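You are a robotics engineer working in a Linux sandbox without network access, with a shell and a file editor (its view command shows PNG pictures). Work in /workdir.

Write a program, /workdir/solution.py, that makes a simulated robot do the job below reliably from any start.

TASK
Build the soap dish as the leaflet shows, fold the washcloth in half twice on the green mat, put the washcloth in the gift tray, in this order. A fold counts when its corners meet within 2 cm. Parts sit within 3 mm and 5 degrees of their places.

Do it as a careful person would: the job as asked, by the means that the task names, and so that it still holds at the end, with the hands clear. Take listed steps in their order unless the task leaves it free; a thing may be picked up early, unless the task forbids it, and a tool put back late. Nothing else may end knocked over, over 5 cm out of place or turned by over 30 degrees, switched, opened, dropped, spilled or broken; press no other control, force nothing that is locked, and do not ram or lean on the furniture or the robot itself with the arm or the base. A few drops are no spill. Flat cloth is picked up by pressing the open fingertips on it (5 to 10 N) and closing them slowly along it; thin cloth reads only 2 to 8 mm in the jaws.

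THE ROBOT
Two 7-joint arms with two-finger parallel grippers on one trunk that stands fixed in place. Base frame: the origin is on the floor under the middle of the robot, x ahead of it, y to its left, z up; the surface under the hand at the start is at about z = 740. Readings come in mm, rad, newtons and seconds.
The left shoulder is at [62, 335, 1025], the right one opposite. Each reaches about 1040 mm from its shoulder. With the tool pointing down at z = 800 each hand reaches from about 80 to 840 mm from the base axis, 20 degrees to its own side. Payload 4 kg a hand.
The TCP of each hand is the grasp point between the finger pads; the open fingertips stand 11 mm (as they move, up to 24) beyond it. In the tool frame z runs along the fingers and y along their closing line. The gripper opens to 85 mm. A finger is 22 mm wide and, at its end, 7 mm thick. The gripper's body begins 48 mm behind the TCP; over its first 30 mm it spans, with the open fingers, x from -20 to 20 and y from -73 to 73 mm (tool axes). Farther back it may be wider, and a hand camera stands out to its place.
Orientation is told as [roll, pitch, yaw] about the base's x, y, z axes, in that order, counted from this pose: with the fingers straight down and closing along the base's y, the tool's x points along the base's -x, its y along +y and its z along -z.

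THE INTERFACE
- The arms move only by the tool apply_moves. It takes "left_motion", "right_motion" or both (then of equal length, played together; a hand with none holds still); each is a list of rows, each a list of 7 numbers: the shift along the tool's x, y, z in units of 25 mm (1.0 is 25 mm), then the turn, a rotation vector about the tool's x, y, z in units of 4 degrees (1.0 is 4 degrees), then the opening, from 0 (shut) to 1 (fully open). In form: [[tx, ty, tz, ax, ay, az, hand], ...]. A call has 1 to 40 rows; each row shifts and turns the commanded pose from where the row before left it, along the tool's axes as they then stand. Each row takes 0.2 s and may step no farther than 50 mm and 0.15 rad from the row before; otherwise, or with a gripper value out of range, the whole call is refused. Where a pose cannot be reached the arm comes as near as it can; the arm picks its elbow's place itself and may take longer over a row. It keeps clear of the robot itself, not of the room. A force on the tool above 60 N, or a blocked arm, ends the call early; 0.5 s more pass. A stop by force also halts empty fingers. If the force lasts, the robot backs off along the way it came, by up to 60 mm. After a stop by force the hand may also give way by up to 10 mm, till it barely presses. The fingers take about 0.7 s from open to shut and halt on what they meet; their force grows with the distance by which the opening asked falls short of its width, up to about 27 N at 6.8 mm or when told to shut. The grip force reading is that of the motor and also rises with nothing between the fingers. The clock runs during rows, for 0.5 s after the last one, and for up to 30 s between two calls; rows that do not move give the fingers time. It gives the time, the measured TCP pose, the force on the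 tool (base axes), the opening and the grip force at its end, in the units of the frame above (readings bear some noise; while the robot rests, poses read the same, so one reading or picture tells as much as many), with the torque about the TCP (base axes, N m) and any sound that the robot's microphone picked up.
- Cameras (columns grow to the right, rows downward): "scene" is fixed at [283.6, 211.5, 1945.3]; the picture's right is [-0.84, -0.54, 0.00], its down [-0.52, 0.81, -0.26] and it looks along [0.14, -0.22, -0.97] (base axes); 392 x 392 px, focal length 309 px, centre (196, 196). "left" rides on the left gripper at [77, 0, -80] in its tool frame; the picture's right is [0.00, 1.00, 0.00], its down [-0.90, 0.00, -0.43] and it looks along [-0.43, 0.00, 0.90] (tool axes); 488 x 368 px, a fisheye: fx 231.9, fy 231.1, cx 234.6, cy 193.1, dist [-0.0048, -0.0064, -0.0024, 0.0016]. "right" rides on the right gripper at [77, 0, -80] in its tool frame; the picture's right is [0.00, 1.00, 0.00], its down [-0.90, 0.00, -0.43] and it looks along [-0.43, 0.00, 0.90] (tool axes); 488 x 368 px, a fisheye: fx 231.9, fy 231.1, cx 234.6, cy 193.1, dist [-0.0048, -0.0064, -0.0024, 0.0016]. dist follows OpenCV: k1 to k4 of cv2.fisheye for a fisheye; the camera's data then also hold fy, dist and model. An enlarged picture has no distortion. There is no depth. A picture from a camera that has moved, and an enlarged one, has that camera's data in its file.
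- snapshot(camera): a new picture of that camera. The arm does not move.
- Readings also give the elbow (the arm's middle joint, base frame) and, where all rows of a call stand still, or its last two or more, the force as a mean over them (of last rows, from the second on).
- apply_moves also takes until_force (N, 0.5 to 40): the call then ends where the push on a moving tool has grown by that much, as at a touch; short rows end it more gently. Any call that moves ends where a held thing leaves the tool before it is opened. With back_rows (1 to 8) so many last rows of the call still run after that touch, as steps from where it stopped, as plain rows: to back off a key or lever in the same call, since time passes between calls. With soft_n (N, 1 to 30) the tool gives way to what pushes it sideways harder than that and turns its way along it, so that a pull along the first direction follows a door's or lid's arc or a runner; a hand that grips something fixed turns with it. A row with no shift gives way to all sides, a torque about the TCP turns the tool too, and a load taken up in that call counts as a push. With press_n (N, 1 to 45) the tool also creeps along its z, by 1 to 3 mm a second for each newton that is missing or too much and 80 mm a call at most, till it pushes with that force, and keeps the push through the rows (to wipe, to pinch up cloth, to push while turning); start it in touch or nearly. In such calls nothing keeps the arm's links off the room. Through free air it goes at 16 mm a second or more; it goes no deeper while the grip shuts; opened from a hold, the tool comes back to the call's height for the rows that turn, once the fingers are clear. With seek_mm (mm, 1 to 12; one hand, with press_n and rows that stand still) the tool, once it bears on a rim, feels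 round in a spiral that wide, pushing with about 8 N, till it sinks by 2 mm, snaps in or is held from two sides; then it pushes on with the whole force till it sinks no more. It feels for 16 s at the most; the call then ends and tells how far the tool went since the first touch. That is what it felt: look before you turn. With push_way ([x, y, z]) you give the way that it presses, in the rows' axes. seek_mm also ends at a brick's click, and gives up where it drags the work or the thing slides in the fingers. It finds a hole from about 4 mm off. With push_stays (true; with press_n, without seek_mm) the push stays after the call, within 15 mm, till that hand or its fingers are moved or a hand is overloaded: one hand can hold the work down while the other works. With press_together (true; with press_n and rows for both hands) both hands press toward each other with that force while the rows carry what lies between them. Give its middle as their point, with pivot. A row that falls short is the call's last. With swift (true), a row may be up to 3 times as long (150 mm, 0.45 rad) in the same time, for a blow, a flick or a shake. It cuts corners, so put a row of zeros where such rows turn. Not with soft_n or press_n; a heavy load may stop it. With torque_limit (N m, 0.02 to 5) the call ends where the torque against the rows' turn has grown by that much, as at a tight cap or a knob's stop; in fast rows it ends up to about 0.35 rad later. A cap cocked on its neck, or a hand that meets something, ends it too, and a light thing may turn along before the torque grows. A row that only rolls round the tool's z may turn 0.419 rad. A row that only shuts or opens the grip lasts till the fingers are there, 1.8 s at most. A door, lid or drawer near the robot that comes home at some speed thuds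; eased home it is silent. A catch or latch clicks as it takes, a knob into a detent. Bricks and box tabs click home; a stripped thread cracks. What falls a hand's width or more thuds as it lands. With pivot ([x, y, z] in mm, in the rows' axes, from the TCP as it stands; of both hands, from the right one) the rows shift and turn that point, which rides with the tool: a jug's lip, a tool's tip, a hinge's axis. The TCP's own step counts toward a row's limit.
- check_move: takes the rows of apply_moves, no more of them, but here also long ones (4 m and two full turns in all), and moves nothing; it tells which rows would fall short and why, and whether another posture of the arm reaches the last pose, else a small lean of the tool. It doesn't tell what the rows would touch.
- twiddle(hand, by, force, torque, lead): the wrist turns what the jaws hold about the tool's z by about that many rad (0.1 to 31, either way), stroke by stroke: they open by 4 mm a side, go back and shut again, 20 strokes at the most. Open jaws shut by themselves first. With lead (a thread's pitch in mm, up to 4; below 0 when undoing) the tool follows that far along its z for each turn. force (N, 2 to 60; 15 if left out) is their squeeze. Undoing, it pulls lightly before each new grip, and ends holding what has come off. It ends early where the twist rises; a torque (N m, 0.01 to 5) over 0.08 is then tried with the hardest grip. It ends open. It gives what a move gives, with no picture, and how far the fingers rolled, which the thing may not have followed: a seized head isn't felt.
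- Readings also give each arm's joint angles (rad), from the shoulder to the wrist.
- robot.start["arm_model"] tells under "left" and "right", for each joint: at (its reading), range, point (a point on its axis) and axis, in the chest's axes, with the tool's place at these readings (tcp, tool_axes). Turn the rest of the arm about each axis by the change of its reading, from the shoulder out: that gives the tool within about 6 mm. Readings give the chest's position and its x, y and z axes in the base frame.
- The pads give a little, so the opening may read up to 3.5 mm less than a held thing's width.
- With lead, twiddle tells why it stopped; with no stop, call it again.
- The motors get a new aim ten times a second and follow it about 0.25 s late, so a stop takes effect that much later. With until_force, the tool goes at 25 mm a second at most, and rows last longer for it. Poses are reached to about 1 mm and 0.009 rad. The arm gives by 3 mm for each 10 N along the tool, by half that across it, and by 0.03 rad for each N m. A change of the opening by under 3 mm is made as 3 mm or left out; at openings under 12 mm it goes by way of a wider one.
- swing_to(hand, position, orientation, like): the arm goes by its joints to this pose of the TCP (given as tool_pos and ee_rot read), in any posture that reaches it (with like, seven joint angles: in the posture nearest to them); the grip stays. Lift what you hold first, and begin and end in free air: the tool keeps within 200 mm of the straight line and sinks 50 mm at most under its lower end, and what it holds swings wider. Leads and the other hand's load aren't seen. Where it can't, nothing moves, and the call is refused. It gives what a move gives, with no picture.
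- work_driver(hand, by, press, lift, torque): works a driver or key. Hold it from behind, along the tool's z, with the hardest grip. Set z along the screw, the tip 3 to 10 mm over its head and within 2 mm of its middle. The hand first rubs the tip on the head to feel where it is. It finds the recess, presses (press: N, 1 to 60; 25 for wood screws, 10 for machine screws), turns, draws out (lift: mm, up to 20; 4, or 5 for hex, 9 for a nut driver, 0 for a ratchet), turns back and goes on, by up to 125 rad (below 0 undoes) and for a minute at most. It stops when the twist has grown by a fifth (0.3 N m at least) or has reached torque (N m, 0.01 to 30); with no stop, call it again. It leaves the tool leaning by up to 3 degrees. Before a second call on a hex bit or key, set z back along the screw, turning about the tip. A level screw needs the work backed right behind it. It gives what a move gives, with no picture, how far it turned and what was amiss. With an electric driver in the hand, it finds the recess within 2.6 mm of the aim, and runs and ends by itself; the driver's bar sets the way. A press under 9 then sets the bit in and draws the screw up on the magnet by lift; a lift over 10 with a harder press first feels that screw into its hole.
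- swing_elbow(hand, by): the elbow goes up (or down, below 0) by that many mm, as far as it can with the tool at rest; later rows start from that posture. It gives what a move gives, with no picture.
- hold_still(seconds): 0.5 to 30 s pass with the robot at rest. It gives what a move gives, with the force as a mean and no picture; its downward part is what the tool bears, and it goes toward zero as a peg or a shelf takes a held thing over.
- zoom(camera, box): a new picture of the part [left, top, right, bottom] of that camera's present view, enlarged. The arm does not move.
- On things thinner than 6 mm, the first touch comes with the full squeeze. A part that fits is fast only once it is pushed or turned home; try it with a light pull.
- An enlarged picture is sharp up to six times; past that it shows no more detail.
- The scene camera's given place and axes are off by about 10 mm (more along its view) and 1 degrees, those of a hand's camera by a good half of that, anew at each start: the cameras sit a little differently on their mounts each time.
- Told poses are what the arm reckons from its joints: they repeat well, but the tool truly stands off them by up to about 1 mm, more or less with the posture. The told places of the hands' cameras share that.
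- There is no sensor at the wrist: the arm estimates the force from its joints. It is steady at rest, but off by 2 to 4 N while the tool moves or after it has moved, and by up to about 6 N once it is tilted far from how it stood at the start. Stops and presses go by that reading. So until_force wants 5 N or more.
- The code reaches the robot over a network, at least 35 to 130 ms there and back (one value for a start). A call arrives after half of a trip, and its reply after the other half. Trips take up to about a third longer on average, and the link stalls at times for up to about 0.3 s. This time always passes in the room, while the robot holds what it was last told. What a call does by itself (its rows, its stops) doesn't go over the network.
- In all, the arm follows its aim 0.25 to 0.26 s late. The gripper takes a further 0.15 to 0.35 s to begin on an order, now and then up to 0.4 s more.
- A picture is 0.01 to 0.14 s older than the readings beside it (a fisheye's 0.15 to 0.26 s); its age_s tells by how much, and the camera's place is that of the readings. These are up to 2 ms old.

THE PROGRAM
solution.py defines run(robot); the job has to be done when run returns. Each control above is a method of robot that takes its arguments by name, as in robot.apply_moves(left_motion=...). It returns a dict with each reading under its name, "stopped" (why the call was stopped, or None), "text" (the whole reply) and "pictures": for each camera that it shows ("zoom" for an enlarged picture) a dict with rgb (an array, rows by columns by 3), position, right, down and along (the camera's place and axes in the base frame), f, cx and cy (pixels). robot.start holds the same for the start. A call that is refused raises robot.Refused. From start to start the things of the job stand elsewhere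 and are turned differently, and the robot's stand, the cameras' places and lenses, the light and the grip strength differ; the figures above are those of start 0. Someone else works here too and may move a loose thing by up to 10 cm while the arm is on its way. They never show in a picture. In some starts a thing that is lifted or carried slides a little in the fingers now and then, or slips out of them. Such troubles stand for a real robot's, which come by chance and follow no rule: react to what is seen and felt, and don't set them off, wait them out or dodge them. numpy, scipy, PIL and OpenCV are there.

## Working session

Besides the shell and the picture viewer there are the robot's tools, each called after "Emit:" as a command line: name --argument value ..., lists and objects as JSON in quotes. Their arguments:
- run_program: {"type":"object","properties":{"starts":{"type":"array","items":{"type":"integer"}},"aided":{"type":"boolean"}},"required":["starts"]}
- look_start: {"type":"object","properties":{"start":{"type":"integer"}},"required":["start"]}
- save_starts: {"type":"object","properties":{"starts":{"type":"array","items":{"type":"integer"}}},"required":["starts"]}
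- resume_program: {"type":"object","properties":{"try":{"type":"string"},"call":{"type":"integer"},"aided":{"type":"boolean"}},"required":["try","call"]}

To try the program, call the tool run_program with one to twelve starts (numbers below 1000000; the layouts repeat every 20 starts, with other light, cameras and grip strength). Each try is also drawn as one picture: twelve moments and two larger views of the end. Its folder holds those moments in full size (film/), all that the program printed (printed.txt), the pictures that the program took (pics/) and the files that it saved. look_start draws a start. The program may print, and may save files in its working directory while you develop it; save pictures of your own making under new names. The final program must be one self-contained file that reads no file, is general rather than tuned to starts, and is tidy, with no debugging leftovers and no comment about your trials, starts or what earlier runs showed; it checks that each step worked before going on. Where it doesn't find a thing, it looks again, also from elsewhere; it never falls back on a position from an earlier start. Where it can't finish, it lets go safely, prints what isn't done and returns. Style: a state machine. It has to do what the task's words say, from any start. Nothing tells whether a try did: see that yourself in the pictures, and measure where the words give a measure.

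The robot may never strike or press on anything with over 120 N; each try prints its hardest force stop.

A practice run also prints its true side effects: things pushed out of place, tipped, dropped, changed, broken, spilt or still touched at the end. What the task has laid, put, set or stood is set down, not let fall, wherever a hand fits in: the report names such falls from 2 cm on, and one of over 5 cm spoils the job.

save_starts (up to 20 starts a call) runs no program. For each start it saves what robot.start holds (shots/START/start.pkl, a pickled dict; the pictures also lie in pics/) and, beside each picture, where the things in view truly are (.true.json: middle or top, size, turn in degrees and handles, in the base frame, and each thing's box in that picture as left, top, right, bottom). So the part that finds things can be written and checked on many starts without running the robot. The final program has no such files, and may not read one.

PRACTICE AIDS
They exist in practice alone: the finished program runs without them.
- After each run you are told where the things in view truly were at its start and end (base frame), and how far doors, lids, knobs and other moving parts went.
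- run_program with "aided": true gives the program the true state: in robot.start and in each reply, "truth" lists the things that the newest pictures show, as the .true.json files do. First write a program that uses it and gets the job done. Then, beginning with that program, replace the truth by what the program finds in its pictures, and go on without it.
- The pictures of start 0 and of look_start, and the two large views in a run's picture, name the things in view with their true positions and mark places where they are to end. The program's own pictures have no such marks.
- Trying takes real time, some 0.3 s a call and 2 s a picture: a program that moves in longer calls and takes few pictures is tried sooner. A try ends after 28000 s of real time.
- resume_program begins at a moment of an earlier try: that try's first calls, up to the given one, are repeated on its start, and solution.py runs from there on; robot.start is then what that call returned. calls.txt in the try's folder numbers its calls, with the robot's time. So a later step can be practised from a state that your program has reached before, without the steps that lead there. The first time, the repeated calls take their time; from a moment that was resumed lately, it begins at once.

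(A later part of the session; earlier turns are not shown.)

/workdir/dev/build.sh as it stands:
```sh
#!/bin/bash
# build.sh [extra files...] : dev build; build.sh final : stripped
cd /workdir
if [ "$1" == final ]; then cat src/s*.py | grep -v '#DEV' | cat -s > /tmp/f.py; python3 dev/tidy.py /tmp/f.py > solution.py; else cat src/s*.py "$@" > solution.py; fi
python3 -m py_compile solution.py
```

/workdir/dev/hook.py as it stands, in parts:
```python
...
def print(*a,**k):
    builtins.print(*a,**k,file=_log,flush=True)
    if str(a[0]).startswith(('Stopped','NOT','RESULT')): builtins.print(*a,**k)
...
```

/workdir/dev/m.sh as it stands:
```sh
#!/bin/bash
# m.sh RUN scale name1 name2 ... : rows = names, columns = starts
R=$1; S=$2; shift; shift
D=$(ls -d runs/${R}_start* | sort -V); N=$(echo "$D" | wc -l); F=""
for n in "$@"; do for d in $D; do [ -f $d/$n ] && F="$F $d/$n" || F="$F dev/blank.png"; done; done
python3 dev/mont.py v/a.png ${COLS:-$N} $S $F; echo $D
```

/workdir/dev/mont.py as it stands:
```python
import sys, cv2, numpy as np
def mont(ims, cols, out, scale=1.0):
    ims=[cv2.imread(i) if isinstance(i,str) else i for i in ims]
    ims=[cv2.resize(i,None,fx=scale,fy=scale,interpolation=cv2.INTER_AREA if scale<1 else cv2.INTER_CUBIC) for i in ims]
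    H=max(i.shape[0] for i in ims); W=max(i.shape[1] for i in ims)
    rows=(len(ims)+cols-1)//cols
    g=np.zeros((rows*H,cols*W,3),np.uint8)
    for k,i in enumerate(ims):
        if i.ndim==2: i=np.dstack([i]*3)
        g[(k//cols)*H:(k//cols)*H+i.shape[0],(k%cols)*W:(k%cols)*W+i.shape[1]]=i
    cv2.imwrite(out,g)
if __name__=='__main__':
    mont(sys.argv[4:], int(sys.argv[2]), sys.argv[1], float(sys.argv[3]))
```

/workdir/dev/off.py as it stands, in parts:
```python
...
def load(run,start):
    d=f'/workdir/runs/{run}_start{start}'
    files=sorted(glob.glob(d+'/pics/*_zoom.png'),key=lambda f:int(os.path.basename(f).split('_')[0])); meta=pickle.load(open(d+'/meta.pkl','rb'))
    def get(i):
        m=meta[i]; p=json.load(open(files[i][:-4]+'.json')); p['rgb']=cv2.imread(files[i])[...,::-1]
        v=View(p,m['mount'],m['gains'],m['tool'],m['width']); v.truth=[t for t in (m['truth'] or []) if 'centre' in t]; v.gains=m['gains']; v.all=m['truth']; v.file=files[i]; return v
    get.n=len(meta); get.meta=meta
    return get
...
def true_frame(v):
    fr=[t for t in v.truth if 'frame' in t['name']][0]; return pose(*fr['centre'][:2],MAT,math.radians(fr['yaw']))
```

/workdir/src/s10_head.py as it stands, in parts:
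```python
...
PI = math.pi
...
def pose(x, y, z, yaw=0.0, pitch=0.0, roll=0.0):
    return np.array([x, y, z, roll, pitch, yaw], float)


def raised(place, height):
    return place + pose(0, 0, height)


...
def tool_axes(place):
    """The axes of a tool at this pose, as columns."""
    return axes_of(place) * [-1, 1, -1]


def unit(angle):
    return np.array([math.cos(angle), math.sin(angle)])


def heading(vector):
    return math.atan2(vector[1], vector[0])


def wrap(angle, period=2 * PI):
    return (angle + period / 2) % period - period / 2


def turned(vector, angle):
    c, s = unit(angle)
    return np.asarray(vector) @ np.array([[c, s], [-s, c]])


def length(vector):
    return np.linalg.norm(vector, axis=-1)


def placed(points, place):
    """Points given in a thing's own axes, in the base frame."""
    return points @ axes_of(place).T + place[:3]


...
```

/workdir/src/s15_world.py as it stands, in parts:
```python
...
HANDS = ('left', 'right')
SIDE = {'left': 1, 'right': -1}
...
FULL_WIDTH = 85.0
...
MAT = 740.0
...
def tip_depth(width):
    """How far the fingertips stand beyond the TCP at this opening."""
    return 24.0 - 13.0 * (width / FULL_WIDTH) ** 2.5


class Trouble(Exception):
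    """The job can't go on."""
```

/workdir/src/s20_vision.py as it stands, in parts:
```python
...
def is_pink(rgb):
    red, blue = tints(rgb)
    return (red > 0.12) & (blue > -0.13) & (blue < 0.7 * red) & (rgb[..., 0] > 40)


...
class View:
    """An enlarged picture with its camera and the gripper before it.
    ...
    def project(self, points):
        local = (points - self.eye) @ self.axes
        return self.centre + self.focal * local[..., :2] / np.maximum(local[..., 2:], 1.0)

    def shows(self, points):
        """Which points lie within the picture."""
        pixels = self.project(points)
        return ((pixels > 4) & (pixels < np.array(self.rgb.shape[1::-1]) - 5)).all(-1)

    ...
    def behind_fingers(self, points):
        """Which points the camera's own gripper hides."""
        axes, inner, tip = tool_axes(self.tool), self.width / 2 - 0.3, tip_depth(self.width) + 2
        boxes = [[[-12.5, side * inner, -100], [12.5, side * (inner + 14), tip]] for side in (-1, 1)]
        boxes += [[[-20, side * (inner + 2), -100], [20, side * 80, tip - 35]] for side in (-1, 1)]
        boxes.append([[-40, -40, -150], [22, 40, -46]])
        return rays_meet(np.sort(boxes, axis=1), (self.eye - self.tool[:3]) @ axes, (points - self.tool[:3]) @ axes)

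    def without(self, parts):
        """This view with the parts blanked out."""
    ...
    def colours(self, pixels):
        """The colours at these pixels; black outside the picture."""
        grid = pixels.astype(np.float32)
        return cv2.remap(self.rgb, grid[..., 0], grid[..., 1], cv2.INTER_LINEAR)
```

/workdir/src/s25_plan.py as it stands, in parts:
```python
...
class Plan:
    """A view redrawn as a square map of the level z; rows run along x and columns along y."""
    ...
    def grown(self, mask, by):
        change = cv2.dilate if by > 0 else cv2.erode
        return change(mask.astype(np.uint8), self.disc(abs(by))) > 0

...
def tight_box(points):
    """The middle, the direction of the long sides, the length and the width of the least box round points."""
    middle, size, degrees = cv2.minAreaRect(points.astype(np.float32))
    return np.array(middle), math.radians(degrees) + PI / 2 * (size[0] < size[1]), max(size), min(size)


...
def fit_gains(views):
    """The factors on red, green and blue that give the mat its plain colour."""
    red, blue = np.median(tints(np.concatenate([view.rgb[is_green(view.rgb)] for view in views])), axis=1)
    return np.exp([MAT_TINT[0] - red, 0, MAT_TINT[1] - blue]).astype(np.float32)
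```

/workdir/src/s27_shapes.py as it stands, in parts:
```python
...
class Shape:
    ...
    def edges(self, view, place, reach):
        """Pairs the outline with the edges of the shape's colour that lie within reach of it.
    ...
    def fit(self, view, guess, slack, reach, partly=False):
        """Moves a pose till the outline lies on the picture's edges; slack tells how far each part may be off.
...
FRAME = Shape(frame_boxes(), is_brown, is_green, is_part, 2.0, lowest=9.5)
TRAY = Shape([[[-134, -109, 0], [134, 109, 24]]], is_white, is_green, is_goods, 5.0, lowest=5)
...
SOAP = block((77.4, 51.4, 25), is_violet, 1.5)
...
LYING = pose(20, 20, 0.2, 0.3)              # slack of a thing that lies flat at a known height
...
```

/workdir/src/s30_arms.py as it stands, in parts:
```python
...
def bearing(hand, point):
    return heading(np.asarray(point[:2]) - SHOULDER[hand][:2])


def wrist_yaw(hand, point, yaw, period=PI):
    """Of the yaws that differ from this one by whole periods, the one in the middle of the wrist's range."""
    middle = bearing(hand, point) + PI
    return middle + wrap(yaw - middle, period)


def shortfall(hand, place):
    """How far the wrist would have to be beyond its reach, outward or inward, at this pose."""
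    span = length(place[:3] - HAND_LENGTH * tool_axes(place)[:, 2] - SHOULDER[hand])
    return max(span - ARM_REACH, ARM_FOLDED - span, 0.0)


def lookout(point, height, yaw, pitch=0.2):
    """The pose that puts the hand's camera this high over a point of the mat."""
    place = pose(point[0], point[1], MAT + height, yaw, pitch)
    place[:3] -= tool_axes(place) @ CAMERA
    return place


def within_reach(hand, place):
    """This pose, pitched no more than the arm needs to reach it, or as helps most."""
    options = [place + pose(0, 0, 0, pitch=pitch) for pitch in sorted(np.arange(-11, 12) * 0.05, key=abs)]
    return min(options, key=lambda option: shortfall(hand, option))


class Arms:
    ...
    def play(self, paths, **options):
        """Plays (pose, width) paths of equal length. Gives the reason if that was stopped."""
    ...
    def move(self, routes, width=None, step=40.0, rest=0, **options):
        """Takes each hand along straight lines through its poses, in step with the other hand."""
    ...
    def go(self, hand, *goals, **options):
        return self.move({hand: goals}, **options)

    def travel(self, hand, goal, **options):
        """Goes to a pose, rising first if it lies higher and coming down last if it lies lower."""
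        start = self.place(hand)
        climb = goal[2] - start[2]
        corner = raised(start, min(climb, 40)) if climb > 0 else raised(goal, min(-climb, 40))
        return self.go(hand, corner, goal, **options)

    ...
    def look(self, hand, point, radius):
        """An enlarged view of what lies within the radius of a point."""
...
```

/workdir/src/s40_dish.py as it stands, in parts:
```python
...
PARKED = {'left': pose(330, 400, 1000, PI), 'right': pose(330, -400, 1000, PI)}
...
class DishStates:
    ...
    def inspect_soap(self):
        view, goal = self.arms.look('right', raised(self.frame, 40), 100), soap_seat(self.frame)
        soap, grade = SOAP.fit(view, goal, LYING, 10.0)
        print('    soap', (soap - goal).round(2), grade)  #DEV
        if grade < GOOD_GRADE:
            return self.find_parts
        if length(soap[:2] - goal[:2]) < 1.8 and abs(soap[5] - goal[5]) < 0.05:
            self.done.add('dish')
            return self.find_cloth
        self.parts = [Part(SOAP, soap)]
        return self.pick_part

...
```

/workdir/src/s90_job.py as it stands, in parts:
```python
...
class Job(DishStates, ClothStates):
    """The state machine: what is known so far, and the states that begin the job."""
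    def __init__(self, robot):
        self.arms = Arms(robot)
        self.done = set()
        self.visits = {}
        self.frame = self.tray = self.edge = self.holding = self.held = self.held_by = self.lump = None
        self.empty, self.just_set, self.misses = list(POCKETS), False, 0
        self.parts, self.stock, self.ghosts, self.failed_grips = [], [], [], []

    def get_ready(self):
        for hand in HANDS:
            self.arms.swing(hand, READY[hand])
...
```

View /workdir/v/a.png

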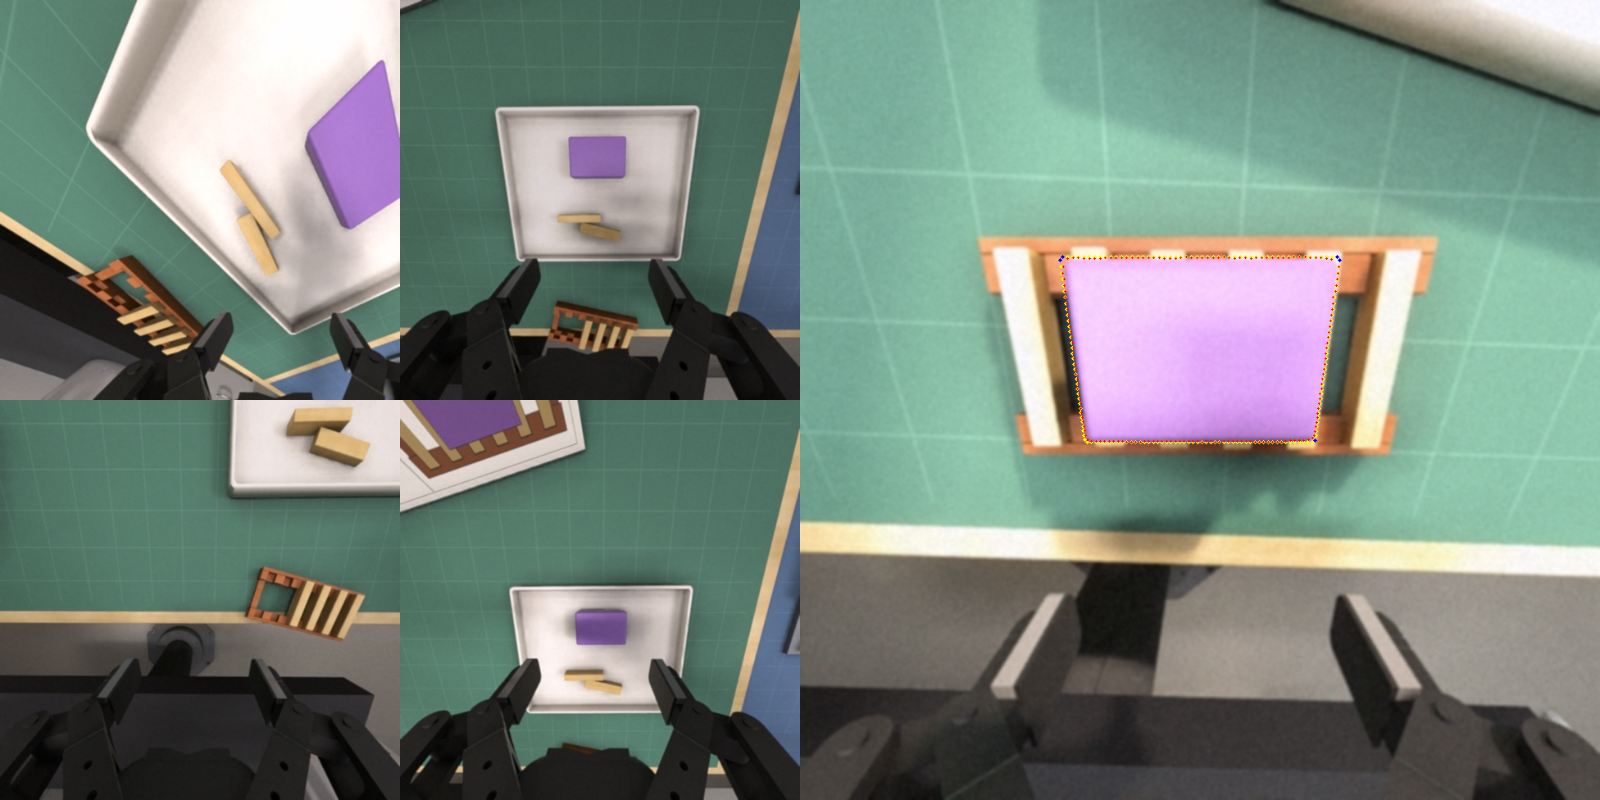

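```bash
cd /workdir; cat > /tmp/a.py <<'E'
import sys; sys.path.insert(0,'dev')
exec(open('dev/off.py').read())
import re
for run,st in (('017',5),('017',2),('017',7)):
    g=load(run,st)
    L=open(f'runs/{run}_start{st}/log.txt').read().split('\n')
    i0=[i for i,l in enumerate(L) if l.startswith('set_soap')]
    for i in i0[-2:]:
        ks=[int(re.findall(r'\d+',l)[0]) for l in L[i-5:i+14] if '[view' in l]
        for k in ks:
            v=g(k); so=[t for t in v.truth if 'soap bar' in t['name']]
            fr=[t for t in v.truth if 'frame' in t['name']]
            if not so: continue
            so=so[0]; p=pose(*so['centre'],math.radians(so['yaw']))
            s,gr=SOAP.fit(v,p,pose(10,10,0.1,0.1),4.0,partly=True)
            out=''
            if fr:
                f=true_frame(v); e,g2=FRAME.fit(v.without([(SOAP,s)]),f,LYING,4.0,partly=True); out=f'frame true {f[:2]} err {(e-f)[:2]} {g2:.2f}'
            print(st,k,'tool',v.tool[[0,1,2,4,5]],'soap',so['centre'],so['tilt'],'err',(s-p)[:2],'%.2f'%gr,out)
E
python3 /tmp/a.py; grep -n -B12 -A3 'frame \[.*grade 0\.[0-5]' runs/017_start9/log.txt | tr -s ' ' | cut -c1-120 | head -60
```

```text
5 139 tool [ 458.1  -141.7   834.2    -0.      4.74] soap [458.0, -143.0, 780.0] 0 err [-0.64  0.07] 0.73 frame true [ 457. -144.] err [-0.19  0.85] 1.00
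5 140 tool [ 457.3  -143.4   809.4    -0.04    4.75] soap [457.0, -142.0, 794.0] 2 err [ 0.14 -1.  ] 0.87 frame true [ 457. -144.] err [  0.45 -15.07] 1.00
5 141 tool [ 457.3  -143.4   809.4    -0.04    4.75] soap [457.0, -142.0, 794.0] 2 err [ 0.08 -0.93] 0.94 frame true [ 457. -144.] err [-0.06 -0.47] 0.98
5 142 tool [ 380.4  -146.4   829.8     0.      3.18] soap [458.0, -142.0, 780.0] 0 err [-0.49  0.56] 0.97 frame true [ 457. -144.] err [-0.15  0.44] 0.98
5 143 tool [ 380.4  -146.4   829.8     0.      3.18] soap [458.0, -142.0, 780.0] 0 err [-0.53  0.54] 0.97 frame true [ 457. -144.] err [-0.14  0.44] 1.00
5 144 tool [ 457.8  -141.2   834.7    -0.01    4.74] soap [458.0, -142.0, 780.0] 0 err [-0.58 -0.96] 0.73 frame true [ 457. -144.] err [-0.14  0.05] 1.00
5 145 tool [ 457.   -143.2   808.9    -0.04    4.75] soap [457.0, -143.0, 793.0] 2 err [-0.09 -0.3 ] 0.95 frame true [ 457. -144.] err [ 0.08 -9.45] 1.00
5 146 tool [ 457.   -143.2   808.9    -0.04    4.75] soap [457.0, -143.0, 793.0] 2 err [-0.05 -0.34] 0.98 frame true [ 457. -144.] err [-0.14 -0.07] 0.99
5 147 tool [ 397.5  -142.9   896.9     0.2     3.14] soap [458.0, -143.0, 780.0] 0 err [0.36 0.32] 1.00 frame true [ 457. -144.] err [0.27 0.22] 1.00
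2 116 tool [ 630.6 -460.2  806.8    0.     3.1] soap [631.0, -459.0, 757.0] 0 err [-0.95 -0.02] 0.80 frame true [ 421. -320.] err [0. 0.] 0.00
2 117 tool [ 421.   -320.4   808.2    -0.      1.71] soap [421.0, -321.0, 792.0] 0 err [-0.1   0.02] 0.65 frame true [ 421. -320.] err [-1.5  13.18] 1.00
2 118 tool [ 421.   -320.4   808.2    -0.      1.71] soap [421.0, -321.0, 792.0] 0 err [0.06 0.05] 0.67 frame true [ 421. -320.] err [ 0.41 -0.87] 1.00
2 119 tool [ 344.3  -331.1   830.4    -0.01    3.27] soap [421.0, -322.0, 780.0] 0 err [ 0.64 -0.44] 0.97 frame true [ 421. -320.] err [-0.1  -0.75] 0.98
2 120 tool [ 344.3  -331.1   830.4    -0.01    3.27] soap [421.0, -322.0, 780.0] 0 err [ 0.69 -0.43] 0.98 frame true [ 421. -320.] err [-0.05 -0.74] 0.98
7 116 tool [ 566.9  -201.6   806.9    -0.      4.65] soap [568.0, -201.0, 757.0] 0 err [ 0.   -0.49] 0.74 frame true [ 378. -218.] err [0. 0.] 0.00
7 117 tool [ 377.3  -218.8   810.     -0.      4.15] soap [377.0, -219.0, 793.0] 0 err [0.47 0.68] 0.64 frame true [ 378. -218.] err [ -6.43 -11.57] 1.00
7 118 tool [ 377.3  -218.8   810.     -0.      4.15] soap [377.0, -219.0, 793.0] 0 err [0.49 0.62] 0.65 frame true [ 378. -218.] err [0.7  0.09] 0.99
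7 119 tool [ 312.7  -177.3   830.5    -0.01    2.58] soap [379.0, -217.0, 780.0] 0 err [ 0.26 -0.35] 0.97 frame true [ 378. -218.] err [ 0.36 -0.47] 0.90
7 120 tool [ 312.7  -177.3   830.5    -0.01    2.58] soap [379.0, -217.0, 780.0] 0 err [ 0.17 -0.37] 0.97 frame true [ 378. -218.] err [ 0.24 -0.53] 0.90
181-find_parts 249.1
182- [view 50]
183- tray [0. 0.1] grade 1.00 4
184-pick_part 251.6
185- [view 51]
186- close 1.00 [ 560.14 -353. 751.58 0. -0.02 1.59] 9.0 (0, 12, 22, 7, 0, 0, 0)
187- take -0.2 12.0
188-set_slat 263.0
189- [view 52]
190- held [-1.6 -0.3 -0. ] 0.74
191- slipped? [-1.3 -0.3 0.3] 0.03 0.79
192- [view 53]
193: frame [0. 0. 0.] grade 0.00
194-put_aside 266.4
195- aside [ 560.44 -354.76 781.06 0. -0. 1.59]
196-inspect_dish 276.4
197- [view 54]
198: frame [0. 0. 0.] grade 0.00
199- [view 55]
200- [view 56]
201- frame [ 0.1 -0.2 -0. ] grade 0.74
```

```bash
cd /workdir
ls runs/010_start0 runs/010_start0/pics | head -60; COLS=8 dev/m.sh 010 0.55 top0.png top1.png top2.png top3.png side3.png
```

```text
runs/010_start0:
calls.txt
film
film.png
pics
printed.txt
side3.png
solution.py
top0.png
top1.png
top2.png
top3.png
top4.png

runs/010_start0/pics:
000_left.json
000_left.png
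000_right.json
000_right.png
000_scene.json
000_scene.png
013_zoom.json
013_zoom.png
019_zoom.json
019_zoom.png
025_zoom.json
025_zoom.png
026_zoom.json
026_zoom.png
038_zoom.json
038_zoom.png
048_zoom.json
048_zoom.png
053_zoom.json
053_zoom.png
061_zoom.json
061_zoom.png
066_zoom.json
066_zoom.png
runs/010_start0 runs/010_start1 runs/010_start2 runs/010_start3 runs/010_start4 runs/010_start5 runs/010_start6 runs/010_start7
```

View /workdir/v/a.png

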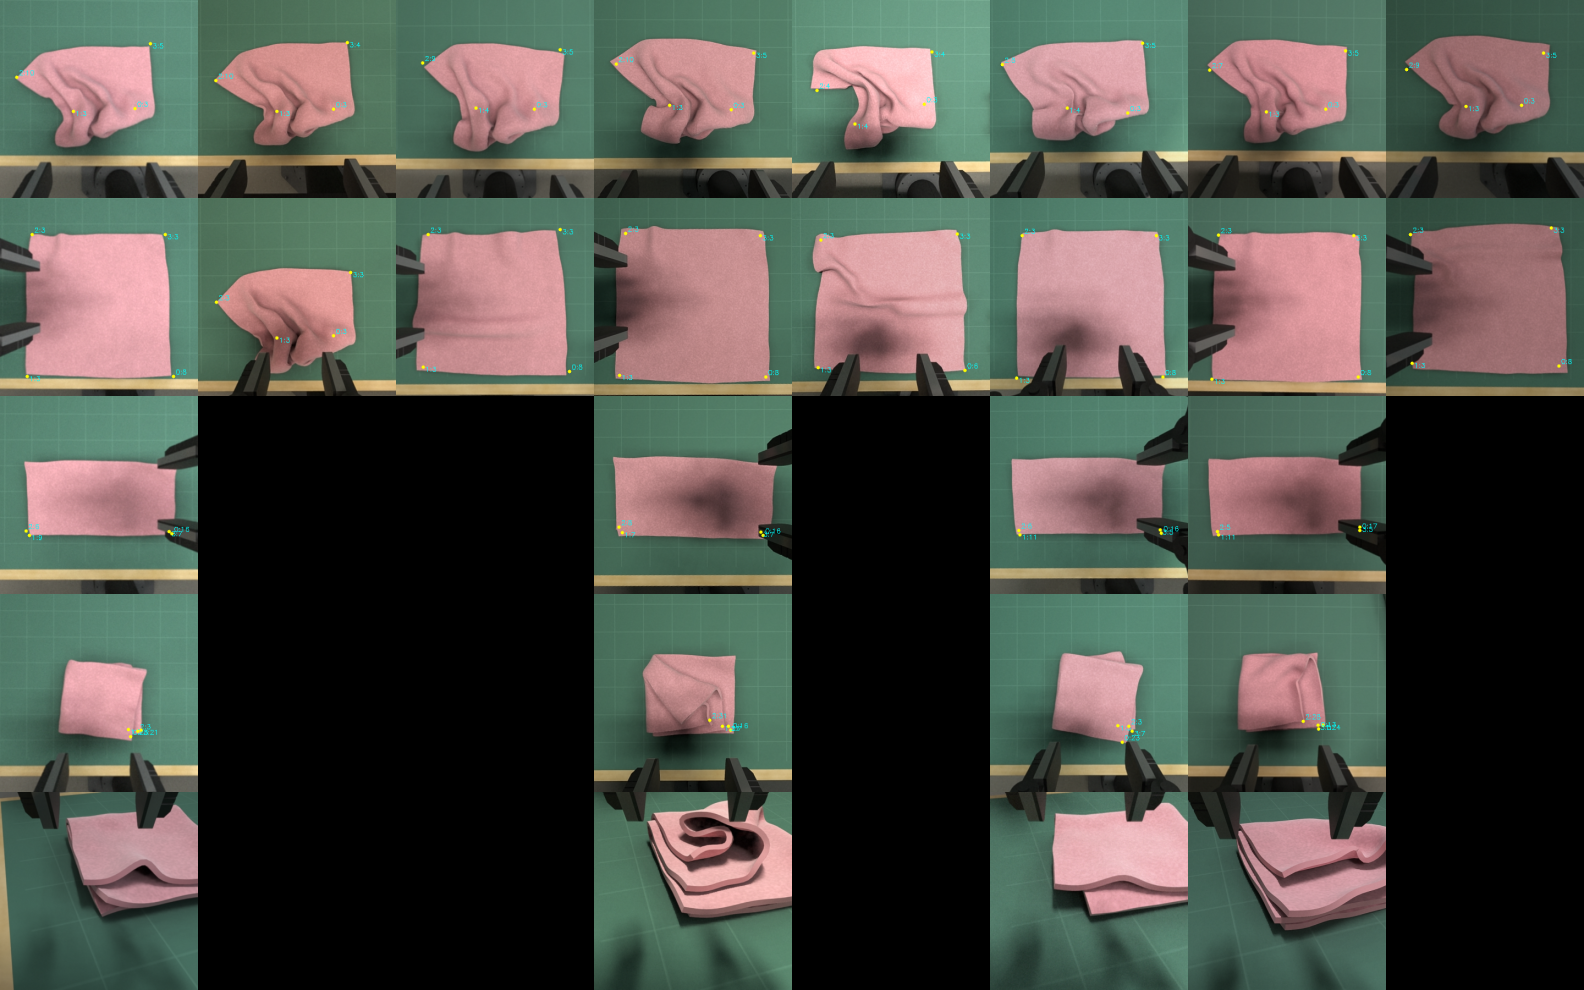

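```bash
cd /workdir; cat > src/s50_outline.py <<'E'

# ---------------------------------------------------------------- the cloth in pictures

CLOTH_SIDE = 266.0
CLOTH_THICK = 4.5
PACE = 2.0                      # between the points of an outline

# A corner's index counts along the outline, inward is the heading of its bisector, and its grade
# tells from 0 to 1 how much it is like one of the cloth's own corners.
Corner = namedtuple('Corner', 'index point inward grade')


def cloth_patch(plan):
    """The largest patch of cloth in a plan, with its glaring and shaded parts, or None."""
    patches = plan.patches(plan.grown(plan.grown(is_pink(plan.rgb), -2), 2))
    if not patches or patches[0].sum() * plan.grain ** 2 < 2500:
        return None
    return ndimage.binary_fill_holes(plan.grown(plan.grown(patches[0], 2), -2))


class Outline:
    """The rim of the cloth as a plan shows it, running anticlockwise."""

    def __init__(self, plan, patch):
        self.plan, self.patch = plan, patch
        self.middle, self.area = plan.xy[patch].mean(0), patch.sum() * plan.grain ** 2
        cells = max(cv2.findContours(patch.astype(np.uint8), cv2.RETR_EXTERNAL, cv2.CHAIN_APPROX_NONE)[0], key=len)
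        rim = ndimage.gaussian_filter1d(plan.xy[cells[:, 0, 1], cells[:, 0, 0]], 1.5, axis=0, mode='wrap')
        rim = rim if cv2.contourArea(rim.astype(np.float32), oriented=True) > 0 else rim[::-1]
        run = np.r_[0, np.cumsum(length(np.diff(rim, axis=0)))]
        self.points = np.column_stack([np.interp(np.arange(0, run[-1], PACE), run, part) for part in rim.T])
        self.corners = self.find_corners()

    def chords(self, span):
        """From each point, the ways to the points that lie this far ahead and behind along the rim."""
        return [np.roll(self.points, side * round(span / PACE), axis=0) - self.points for side in (-1, 1)]

    def angles(self, span):
        """The inner angle at each point, measured over this span."""
        ahead, behind = (np.arctan2(chord[:, 1], chord[:, 0]) for chord in self.chords(span))
        return (behind - ahead) % (2 * PI)

    def find_corners(self):
        wide, close = self.angles(30), self.angles(8)
        both, ahead = wide + close, self.chords(30)[0]
        tips = np.flatnonzero((both == ndimage.minimum_filter1d(both, 21, mode='wrap')) & (wide < 2.3))
        grades = np.clip((2.5 - close) / 0.6, 0, 1) * np.clip(1.4 - abs(wide - PI / 2) / 0.5, 0.2, 1)
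        return [Corner(tip, self.points[tip], heading(ahead[tip]) + wide[tip] / 2, grades[tip]) for tip in tips]

    def between(self, first, second):
        """The rim from one corner on to another."""
        count = (second.index - first.index) % len(self.points)
        return np.roll(self.points, -first.index, axis=0)[:count + 1]

    def edge_grade(self, first, second):
        """How much the rim from one corner on to another is like one of the cloth's own edges."""
        rim = self.between(first, second)
        size = np.clip(1.5 - abs(len(rim) * PACE - CLOTH_SIDE) / 40, 0, 1)
        straightness = np.clip((length(rim[-1] - rim[0]) / (len(rim) * PACE) - 0.5) / 0.45, 0, 1)
        return size * straightness * math.sqrt(first.grade * second.grade)
E
cat > /tmp/a.py <<'E'
import sys; sys.path.insert(0,'dev')
exec(open('dev/off.py').read())
def draw(o,size=400):
    im=np.ascontiguousarray(o.plan.rgb[...,::-1].clip(0,255).astype(np.uint8))
    px=lambda p: tuple(int(v) for v in ((p-o.plan.origin)/o.plan.grain)[::-1])
    for p in o.points[::3]: cv2.circle(im,px(p),0,(255,255,255),-1)
    best=max(itertools.permutations(o.corners,2),key=lambda p:o.edge_grade(*p))
    for p in o.between(*best): cv2.circle(im,px(p),1,(255,0,0),-1)
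    im=np.ascontiguousarray(im[::-1,::-1]); n=len(im)-1
    for c in o.corners:
        q=tuple(n-v for v in px(c.point)); cv2.putText(im,'%.1f'%c.grade,q,0,0.45,(0,255,255))
    cv2.putText(im,'%.2f'%o.edge_grade(*best),(5,15),0,0.5,(0,255,255))
    return cv2.resize(im,(size,size))
ims=[]
for d in sorted(glob.glob('runs/010_start*'))+sorted(glob.glob('runs/009_start*'))[:4]:
    f=sorted(glob.glob(d+'/pics/*_zoom.png'))[0]
    p=json.load(open(f[:-4]+'.json')); p['rgb']=cv2.imread(f)[...,::-1]
    v=View(p,np.zeros(6),np.ones(3,np.float32),pose(0,0,0),85); v.rgb*=fit_gains([v])
    plan=Plan(v,v.eye,200,MAT+5); o=Outline(plan,cloth_patch(plan)); ims.append(draw(o))
print(p['rgb'].shape)
cv2.imwrite('v/a.png',np.vstack([np.hstack(ims[i:i+4]) for i in (0,4,8)]))
E
python3 /tmp/a.py
```

```text
(488, 488, 3)
```

View /workdir/v/a.png

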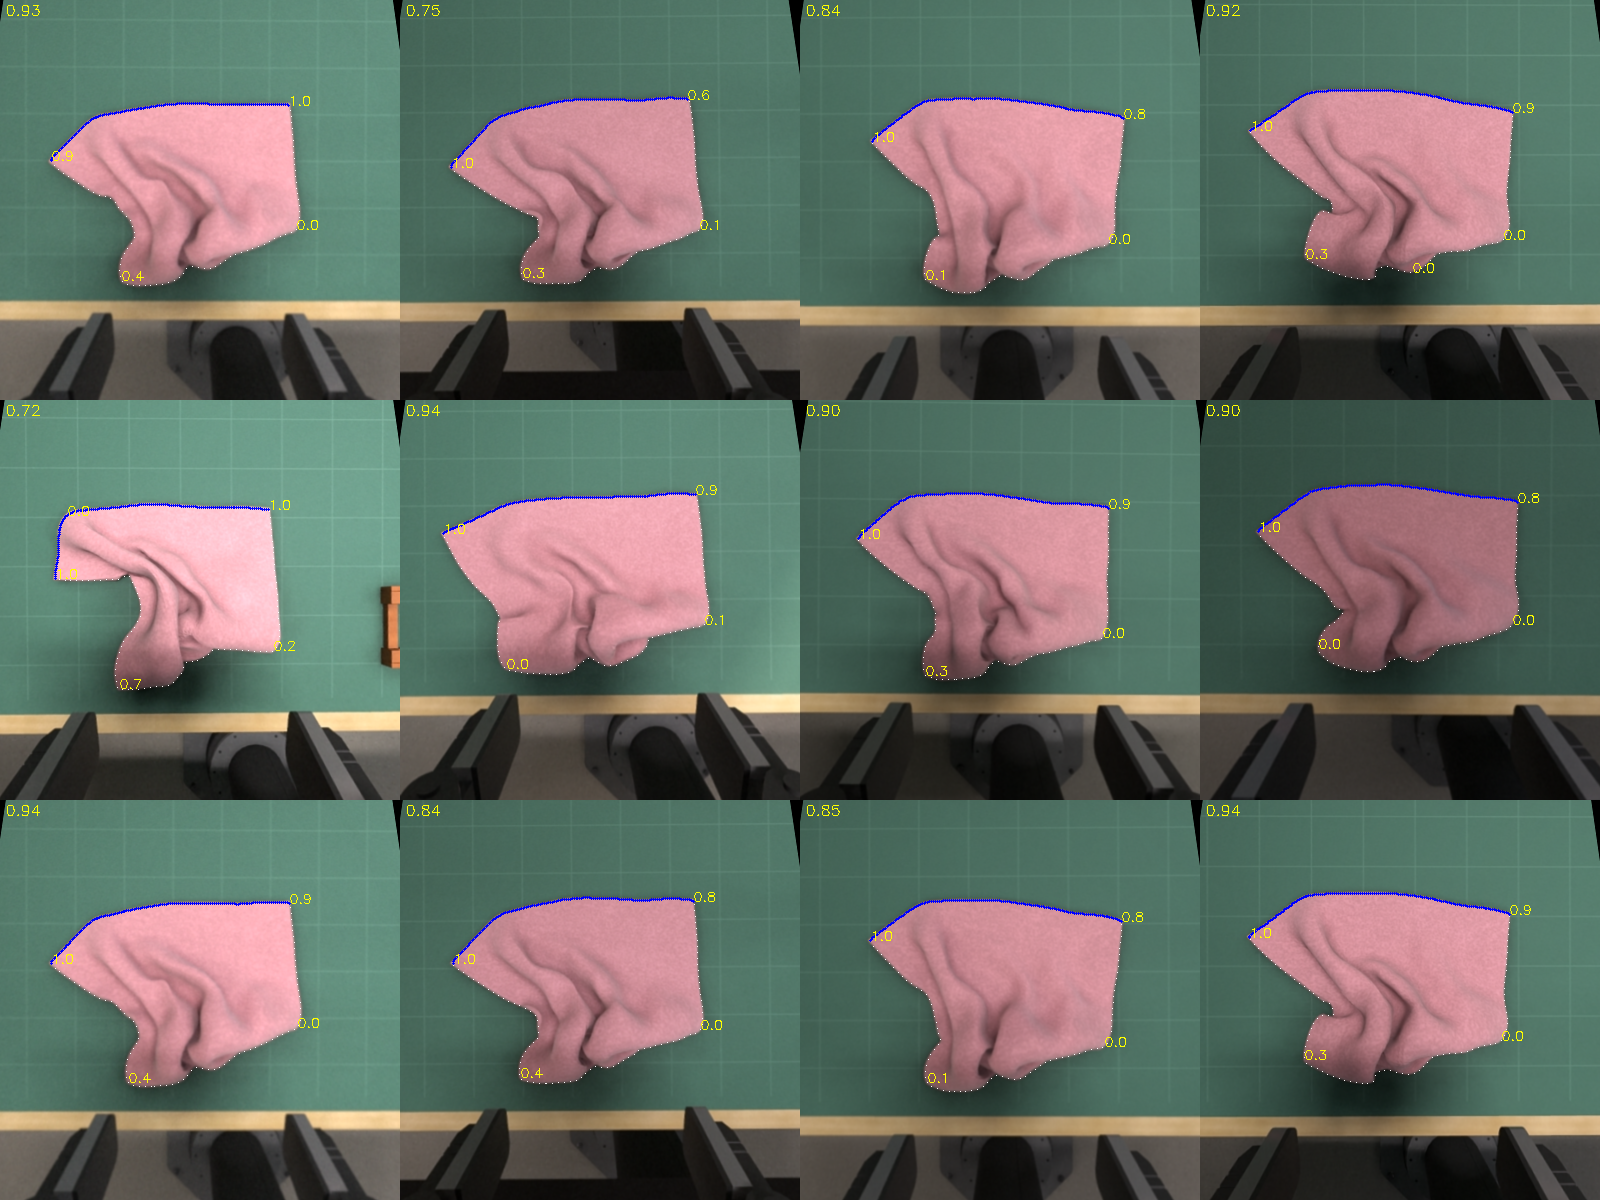

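```bash
cd /workdir; cat >> src/s50_outline.py <<'E'

    def edges(self):
        """All pairs of corners with their grades as the ends of an edge."""
        return [(self.edge_grade(*pair), *pair) for pair in itertools.permutations(self.corners, 2)]

    def quad(self):
        """The corners, anticlockwise, of four straight lines fitted to the rim; and how far the rim strays from them."""
        middle, yaw, long, wide = tight_box(self.points)
        local, lines, stray = turned(self.points - middle, -yaw), [], 0.0
        sides = np.argmax(np.column_stack([local, -local]) - np.array([long, wide, long, wide]) / 2, axis=1)
        for side in range(4):
            out, along = turned(local[sides == side], -side * PI / 2).T
            if len(out) < 10:
                return None, math.inf
            slope, offset = np.polyfit(along, out, 1)
            stray = max(stray, abs(out - offset - slope * along).max())
            lines.append([*turned([1, -slope], side * PI / 2), offset])
        pairs = np.stack([lines, np.roll(lines, -1, axis=0)], 1)
        return middle + turned(np.linalg.solve(pairs[..., :2], pairs[..., 2:])[..., 0], yaw), stray

    def agrees(self, view, centre):
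        """Whether a later view shows the rim near a centre where it was."""
        near = length(self.points - centre[:2]) < 90
        inward = turned(np.subtract(*self.chords(8))[near], PI / 2)
        inward *= 11 / length(inward)[:, None]
        probes = np.stack([self.points[near] + inward, self.points[near] - inward])
        probes = np.dstack([probes, np.full(probes.shape[:2], MAT + 8)])
        shown = (view.shows(probes) & ~view.behind_fingers(probes.reshape(-1, 3)).reshape(2, -1)).all(0)
        inside, beyond = is_pink(view.colours(view.project(probes)))[:, shown]
        print('    agrees', shown.sum(), (inside & ~beyond).mean().round(2))  #DEV
        return shown.sum() > 5 and (inside & ~beyond).mean() > 0.6
E
cat > src/s60_cloth.py <<'E'

# ---------------------------------------------------------------- the washcloth

# A pinch shuts from opening while it presses with force; with anchor 1 its inner finger stays put.
# Fingers that end less than least apart have missed.
Pinch = namedtuple('Pinch', 'opening force anchor least')
CORNER_PINCH = Pinch(41, 7, 1, 2.5)
FOLD_PINCH = {1: Pinch(40, 7, 0, 2.5), 2: Pinch(55, 9, 0, 8)}
PACK_PINCH = Pinch(55, 8, 1, 12)
CORNER_INSET = 26.0
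SHUT_TIPS = tip_depth(0)


def tip_pose(tip, z, yaw, pitch=0.0, roll=0.0, width=0.0):
    """The pose that puts the fingertips at this point and height."""
    place = pose(*tip[:2], z, yaw, pitch, roll)
    place[:3] -= tip_depth(width) * tool_axes(place)[:, 2]
    return place


def reaching(hand, tip, z, yaw, lean=(0.0, 0.0)):
    """The pose with the shut fingertips at this point and height that leans one way, and on as far as reach needs."""
    options = []
    for extra in sorted(np.arange(-12, 13) * 0.05, key=abs):
        ahead, aside = turned(lean + extra * unit(bearing(hand, tip)), -yaw)
        options.append(tip_pose(tip, z, yaw, -ahead, aside))
    return min(options, key=lambda option: shortfall(hand, option))


def touching(hand, tip, z, yaw, width, pitch=0.0):
    """The pose with both open fingertips at this height, pitched as far as reach needs."""
    options = [tip_pose(tip, z, yaw, pitch + extra, 0, width) for extra in sorted(np.arange(-9, 10) * 0.05, key=abs)]
    return min(options, key=lambda option: shortfall(hand, raised(option, 30)))


class ClothStates:
    """The states that open, fold and pack the washcloth. Each returns the next state."""

    def plan_work(self):
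        """Chooses the middle of a square of the mat that is clear of the dish and the tray."""
        taken = max(placed(shape.points, place)[:, 1].max() for shape, place in ((FRAME, self.frame), (TRAY, self.tray)))
        self.work = np.array([max(self.edge + 18, 330) + CLOTH_SIDE / 2, max(taken + CLOTH_SIDE / 2 + 45, 30)])
        self.spot = self.work + [0, 150]
        print('    work', self.work)  #DEV
        return self.find_cloth

    def view_cloth(self, hand, spot):
        """The cloth's outline as seen from over a spot, or None; and whether that shows all of it."""
        arms, other = self.arms, HANDS[hand == 'left']
        place = within_reach(hand, lookout([max(spot[0] - 30, 350), spot[1]], 345, PI))
        arms.move({hand: [place], other: [PARKED[other]]}, width=FULL_WIDTH, rest=2)
        view = arms.look(hand, [*spot, MAT], 290)
        plan = Plan(view, spot, 300, MAT + CLOTH_THICK * 2 ** self.folds)
        patch = cloth_patch(plan)
        if patch is None:
            return None, False
        outline = Outline(plan, patch)
        hidden = view.behind_fingers(np.column_stack([outline.points, np.full(len(outline.points), MAT)]))
        return outline, plan.seen[plan.grown(patch, 3)].all() and not hidden.any()

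    def see_cloth(self):
        """Gets the cloth's whole outline, looking first where it was last and then all over the mat."""
        spots = [self.spot] + [self.work + offset for offset in ([0, 250], [0, 0], [0, -300], [200, 200], [200, -200])]
        for spot in spots:
            for _ in range(3):
                outline, whole = self.view_cloth('left' if spot[1] > -60 else 'right', spot)
                if outline is None:
                    break
                spot = outline.middle
                if whole:
                    self.cloth, self.spot = outline, spot
                    return outline
        raise Trouble('the washcloth was not found')

    def find_cloth(self):
        """Looks at the cloth and goes on with what it needs."""
        cloth = self.see_cloth()
        corners, stray = cloth.quad()
        sides = length(corners - np.roll(corners, 1, axis=0)) if corners is not None else np.zeros(4)
        print('    cloth', self.folds, cloth.middle.round(), 'area %.3f' % (cloth.area / CLOTH_SIDE ** 2), sides.round(), round(stray, 1))  #DEV
        self.report()  #DEV
        if self.folds == 0 and sides.min() > CLOTH_SIDE - 9 and stray < 9 or self.folds == 1:
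            return self.fold
        if self.folds == 2:
            return self.pack
        return self.open_out

    def slide(self, turn, pivot, goal):
        """Turns the cloth about a pivot and brings that to a goal, by pressing the open fingers on its middle."""
        arms, start = self.arms, self.cloth.middle
        end = goal + turned(start - pivot, turn)
        hand = 'left' if start[1] > -60 else 'right'
        yaw = wrist_yaw(hand, start, turn / 2) - turn / 2
        first = touching(hand, start, MAT, yaw, 68)
        arms.travel(hand, raised(first, 70), width=68, rest=1)
        arms.go(hand, first, step=5, until_force=6)
        last = touching(hand, end, MAT, yaw + turn, 68)
        arms.go(hand, raised(last, arms.place(hand)[2] - first[2]), step=15, press_n=5)
        arms.go(hand, raised(last, 90))
        self.spot = end
        return self.find_cloth

    def pinch(self, places, pinch, inward=None):
        """Pinches up the cloth with each hand at its pose. Tells whether all of them hold it."""
        arms = self.arms
        arms.move({hand: [raised(place, 110), raised(place, 55)] for hand, place in places.items()},
                  width=pinch.opening, rest=2)
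        print('    hover', [arms.reading[hand + '_contact_force'] for hand in places])  #DEV
        if not all(self.cloth.agrees(arms.look(hand, raised(place, -20), 110), place) for hand, place in places.items()):
            return False
        arms.move({hand: [raised(place, 12)] for hand, place in places.items()}, step=15)
        for hand, place in places.items():
            arms.go(hand, raised(place, -12), step=5, until_force=6)
        print('    touch', [((arms.place(hand) - places[hand])[2].round(1), arms.reading[hand + '_contact_force']) for hand in places])  #DEV
        paths = {}
        for hand in places:
            sweep = pose(*(pinch.anchor * (pinch.opening - 5) / 2 * unit(inward[hand])), 0) if pinch.anchor else 0
            shares = np.r_[np.linspace(0, 1, round(pinch.opening / 5) + 1)[1:], 1, 1]
            paths[hand] = [(arms.place(hand) + share * sweep, (1 - share) * pinch.opening) for share in shares]
        arms.play(paths, press_n=pinch.force)
        print('    pinch', [((arms.place(hand) - places[hand])[2].round(1), arms.reading[hand + '_contact_force'][2], arms.width(hand)) for hand in places])  #DEV
        arms.move({hand: [raised(arms.place(hand), 25)] for hand in places}, step=8)
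        print('    lifted', [arms.width(hand) for hand in places])  #DEV
        return all(arms.width(hand) > pinch.least for hand in places)

    def release(self, hands, opening):
        """Opens the fingers and draws them up."""
        arms = self.arms
        arms.play({hand: [(arms.place(hand), opening)] * 4 for hand in hands})
        arms.move({hand: [raised(arms.place(hand), 40), raised(arms.place(hand), 130)] for hand in hands}, step=25)
        return self.find_cloth

    def lay(self, holds, goal, way, hang, drag, lean=0.0, squeeze=1.0):
        """Lifts the cloth till it hangs free, and trails it along the mat till the hands are at the goal.

        holds gives each hand's place to the left of the middle and its yaw; hang is the length that hangs down.
        """
        arms, across = self.arms, unit(way + PI / 2)
        start = np.mean([arms.place(hand)[:2] for hand in holds], axis=0)
        back = goal - unit(way) * (hang + drag)
        route = [(start + 0.3 * (back - start), 0.45 * hang, squeeze), (back - unit(way) * 20, hang + 25, 1),
                 (back, hang + 25, 1), (back + unit(way) * 30, hang - 5, 1),
                 (goal - unit(way) * 0.6 * drag, 28, 1), (goal, 9 + CLOTH_THICK * self.folds, 1)]
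        routes = {hand: [reaching(hand, point + across * aside * share, MAT + z, yaw, -across * np.sign(aside) * lean)
                         for point, z, share in route] for hand, (aside, yaw) in holds.items()}
        arms.move({hand: poses[:3] for hand, poses in routes.items()}, step=25)
        print('    hanging', [arms.width(hand) for hand in holds])  #DEV
        self.film()  #DEV
        arms.move({hand: poses[3:] for hand, poses in routes.items()}, step=20)
        print('    laid', [arms.width(hand) for hand in holds])  #DEV
        self.spot = goal - unit(way) * hang / 2

    def open_out(self):
        """Takes the cloth by the two corners of one edge, lets it hang and lays it out."""
        cloth = self.cloth
        grade, first, second = max(cloth.edges(), key=lambda edge: edge[0] + 0.1 * (edge[1].point + edge[2].point)[0] / 266)
        turn, middle = wrap(PI / 2 - heading(second.point - first.point)), (first.point + second.point) / 2
        depth = -turned(cloth.points - middle, turn)[:, 0].min()
        goal = self.work + [min(depth, CLOTH_SIDE) - CLOTH_SIDE / 2, 0]
        print('    edge %.2f' % grade, round(turn, 2), (goal - middle).round())  #DEV
        if abs(turn) > 0.35 or length(goal - middle) > 60:
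            return self.slide(turn, middle, goal)
        corners, places, holds = {'right': first, 'left': second}, {}, {}
        for hand, corner in corners.items():
            tip = corner.point + CORNER_INSET * unit(corner.inward)
            yaw = PI + SIDE[hand] * PI / 4
            places[hand] = touching(hand, tip, MAT + CLOTH_THICK, yaw + wrap(corner.inward - PI / 2 - yaw, PI), CORNER_PINCH.opening)
            holds[hand] = SIDE[hand] * (CLOTH_SIDE / 2 - 0.707 * (CORNER_INSET + CORNER_PINCH.opening / 2)), yaw + PI / 2 * 0
        for hand, corner in corners.items():
            yaw = wrist_yaw(hand, corner.point, corner.inward - PI / 2)
            places[hand] = touching(hand, corner.point + CORNER_INSET * unit(corner.inward), MAT + CLOTH_THICK, yaw, CORNER_PINCH.opening)
            holds[hand] = holds[hand][0], yaw + wrap(-SIDE[hand] * 0.75 * PI - corner.inward)
        if self.pinch(places, CORNER_PINCH, {hand: corner.inward for hand, corner in corners.items()}):
            self.lay(holds, self.work + [CLOTH_SIDE / 2 - 33, 0], 0.0, CLOTH_SIDE - 30, 30, squeeze=0.85)
        return self.release(HANDS, CORNER_PINCH.opening)

    def fold(self):
        """Pinches the cloth on its middle line, so that its halves hang together, and lays it down."""
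        corners, _ = self.cloth.quad()
        ends = (corners + np.roll(corners, 1, axis=0)) / 2
        lines = [ends[2] - ends[0], ends[3] - ends[1]]
        line = min(lines, key=length) if self.folds else max(lines, key=lambda line: abs(line[1]))
        line = line * np.sign(line @ [1, 1])
        across, middle, pinch = heading(line), corners.mean(0), FOLD_PINCH[self.folds + 1]
        aside, lean = length(line) / 2 - 22, 0.35 * self.folds
        yaws = {hand: across + PI / 2 + SIDE[hand] * PI / 2 for hand in HANDS}
        places = {hand: touching(hand, middle + SIDE[hand] * aside * unit(across), MAT + CLOTH_THICK * 2 ** self.folds + 11 * lean,
                                 yaws[hand], pinch.opening, -lean) for hand in HANDS}
        if self.pinch(places, pinch):
            way = across - PI / 2
            goal = self.work + [20, 0] if self.folds == 0 else middle + unit(way) * 50
            self.lay({hand: (SIDE[hand] * aside, yaws[hand]) for hand in HANDS}, goal, way, 113, 50, lean)
            self.folds += 1
        return self.release(HANDS, pinch.opening)

    def pack(self):
        return None
E
python3 - <<'E'
import re
p='/workdir/src/s90_job.py'; s=open(p).read()
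s=s.replace("""        self.parts, self.stock, self.ghosts, self.failed_grips = [], [], [], []
""","""        self.parts, self.stock, self.ghosts, self.failed_grips = [], [], [], []
        self.work = self.spot = self.cloth = None
        self.folds = 0
""")
open(p,'w').write(s)
p='/workdir/src/s40_dish.py'; s=open(p).read()
s=s.replace("return self.find_cloth","return self.plan_work"); open(p,'w').write(s)
E
cat >> dev/hook.py <<'E'

def _truth(job):
    for t in job.arms.truth or []:
        if t['name']=='washcloth': return t
def _spread(C): return length(C[:,None]-C[None]).max()
def _report(self):
    t=_truth(self); o=self.cloth; n=self.nrep=getattr(self,'nrep',-1)+1
    im=np.ascontiguousarray(o.plan.rgb[::-1,::-1,::-1].clip(0,255).astype(np.uint8)); N=len(im)-1
    px=lambda p: tuple(N-int(v) for v in ((p[:2]-o.plan.origin)/o.plan.grain)[::-1])
    s=''
    if t:
        C=np.array(t['own_corners'])
        for k in C: cv2.circle(im,px(k),2,(0,255,255),-1)
        D=length(C[:,None]-C[None]); pairs=min(((0,1,2,3),(0,3,1,2)),key=lambda p:D[p[0],p[1]]+D[p[2],p[3]])
        if self.folds==1: s=' '.join(str((C[a]-C[b]).round().astype(int)) for a,b in (pairs[:2],pairs[2:]))
        if self.folds>=2: s='spread %.0f/%.0f '%(_spread(C),_spread(C[:,:2]))+str((C-[*C[:,:2].mean(0),MAT]).round().astype(int).tolist())
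        if self.folds==0: s='sides '+str([round(D[i,(i+1)%4]) for i in range(4)])
        print('    TRUE open',t['lies_open'],s)
    x,y=px(o.middle); x=min(max(x,180),N-180); y=min(max(y,180),N-180)
    im=im[y-180:y+180,x-180:x+180].copy(); cv2.putText(im,s[:44].replace(' ',',').replace(',,',','),(2,14),0,0.5,(0,255,255))
    cv2.imwrite('c%d.png'%n,im)
def _film(self): pass
Job.report=_report; Job.film=_film
E
cat > dev/c1.py <<'E'
class Test(Job):
    def inspect_dish(self): return self.plan_work
    def find_cloth(self):
        if self.visits['find_cloth']>9: return None
        return Job.find_cloth(self)
def run(robot):
    j=Test(robot); j.run()
E
dev/build.sh dev/hook.py dev/c1.py
```

```text
(no output)
```

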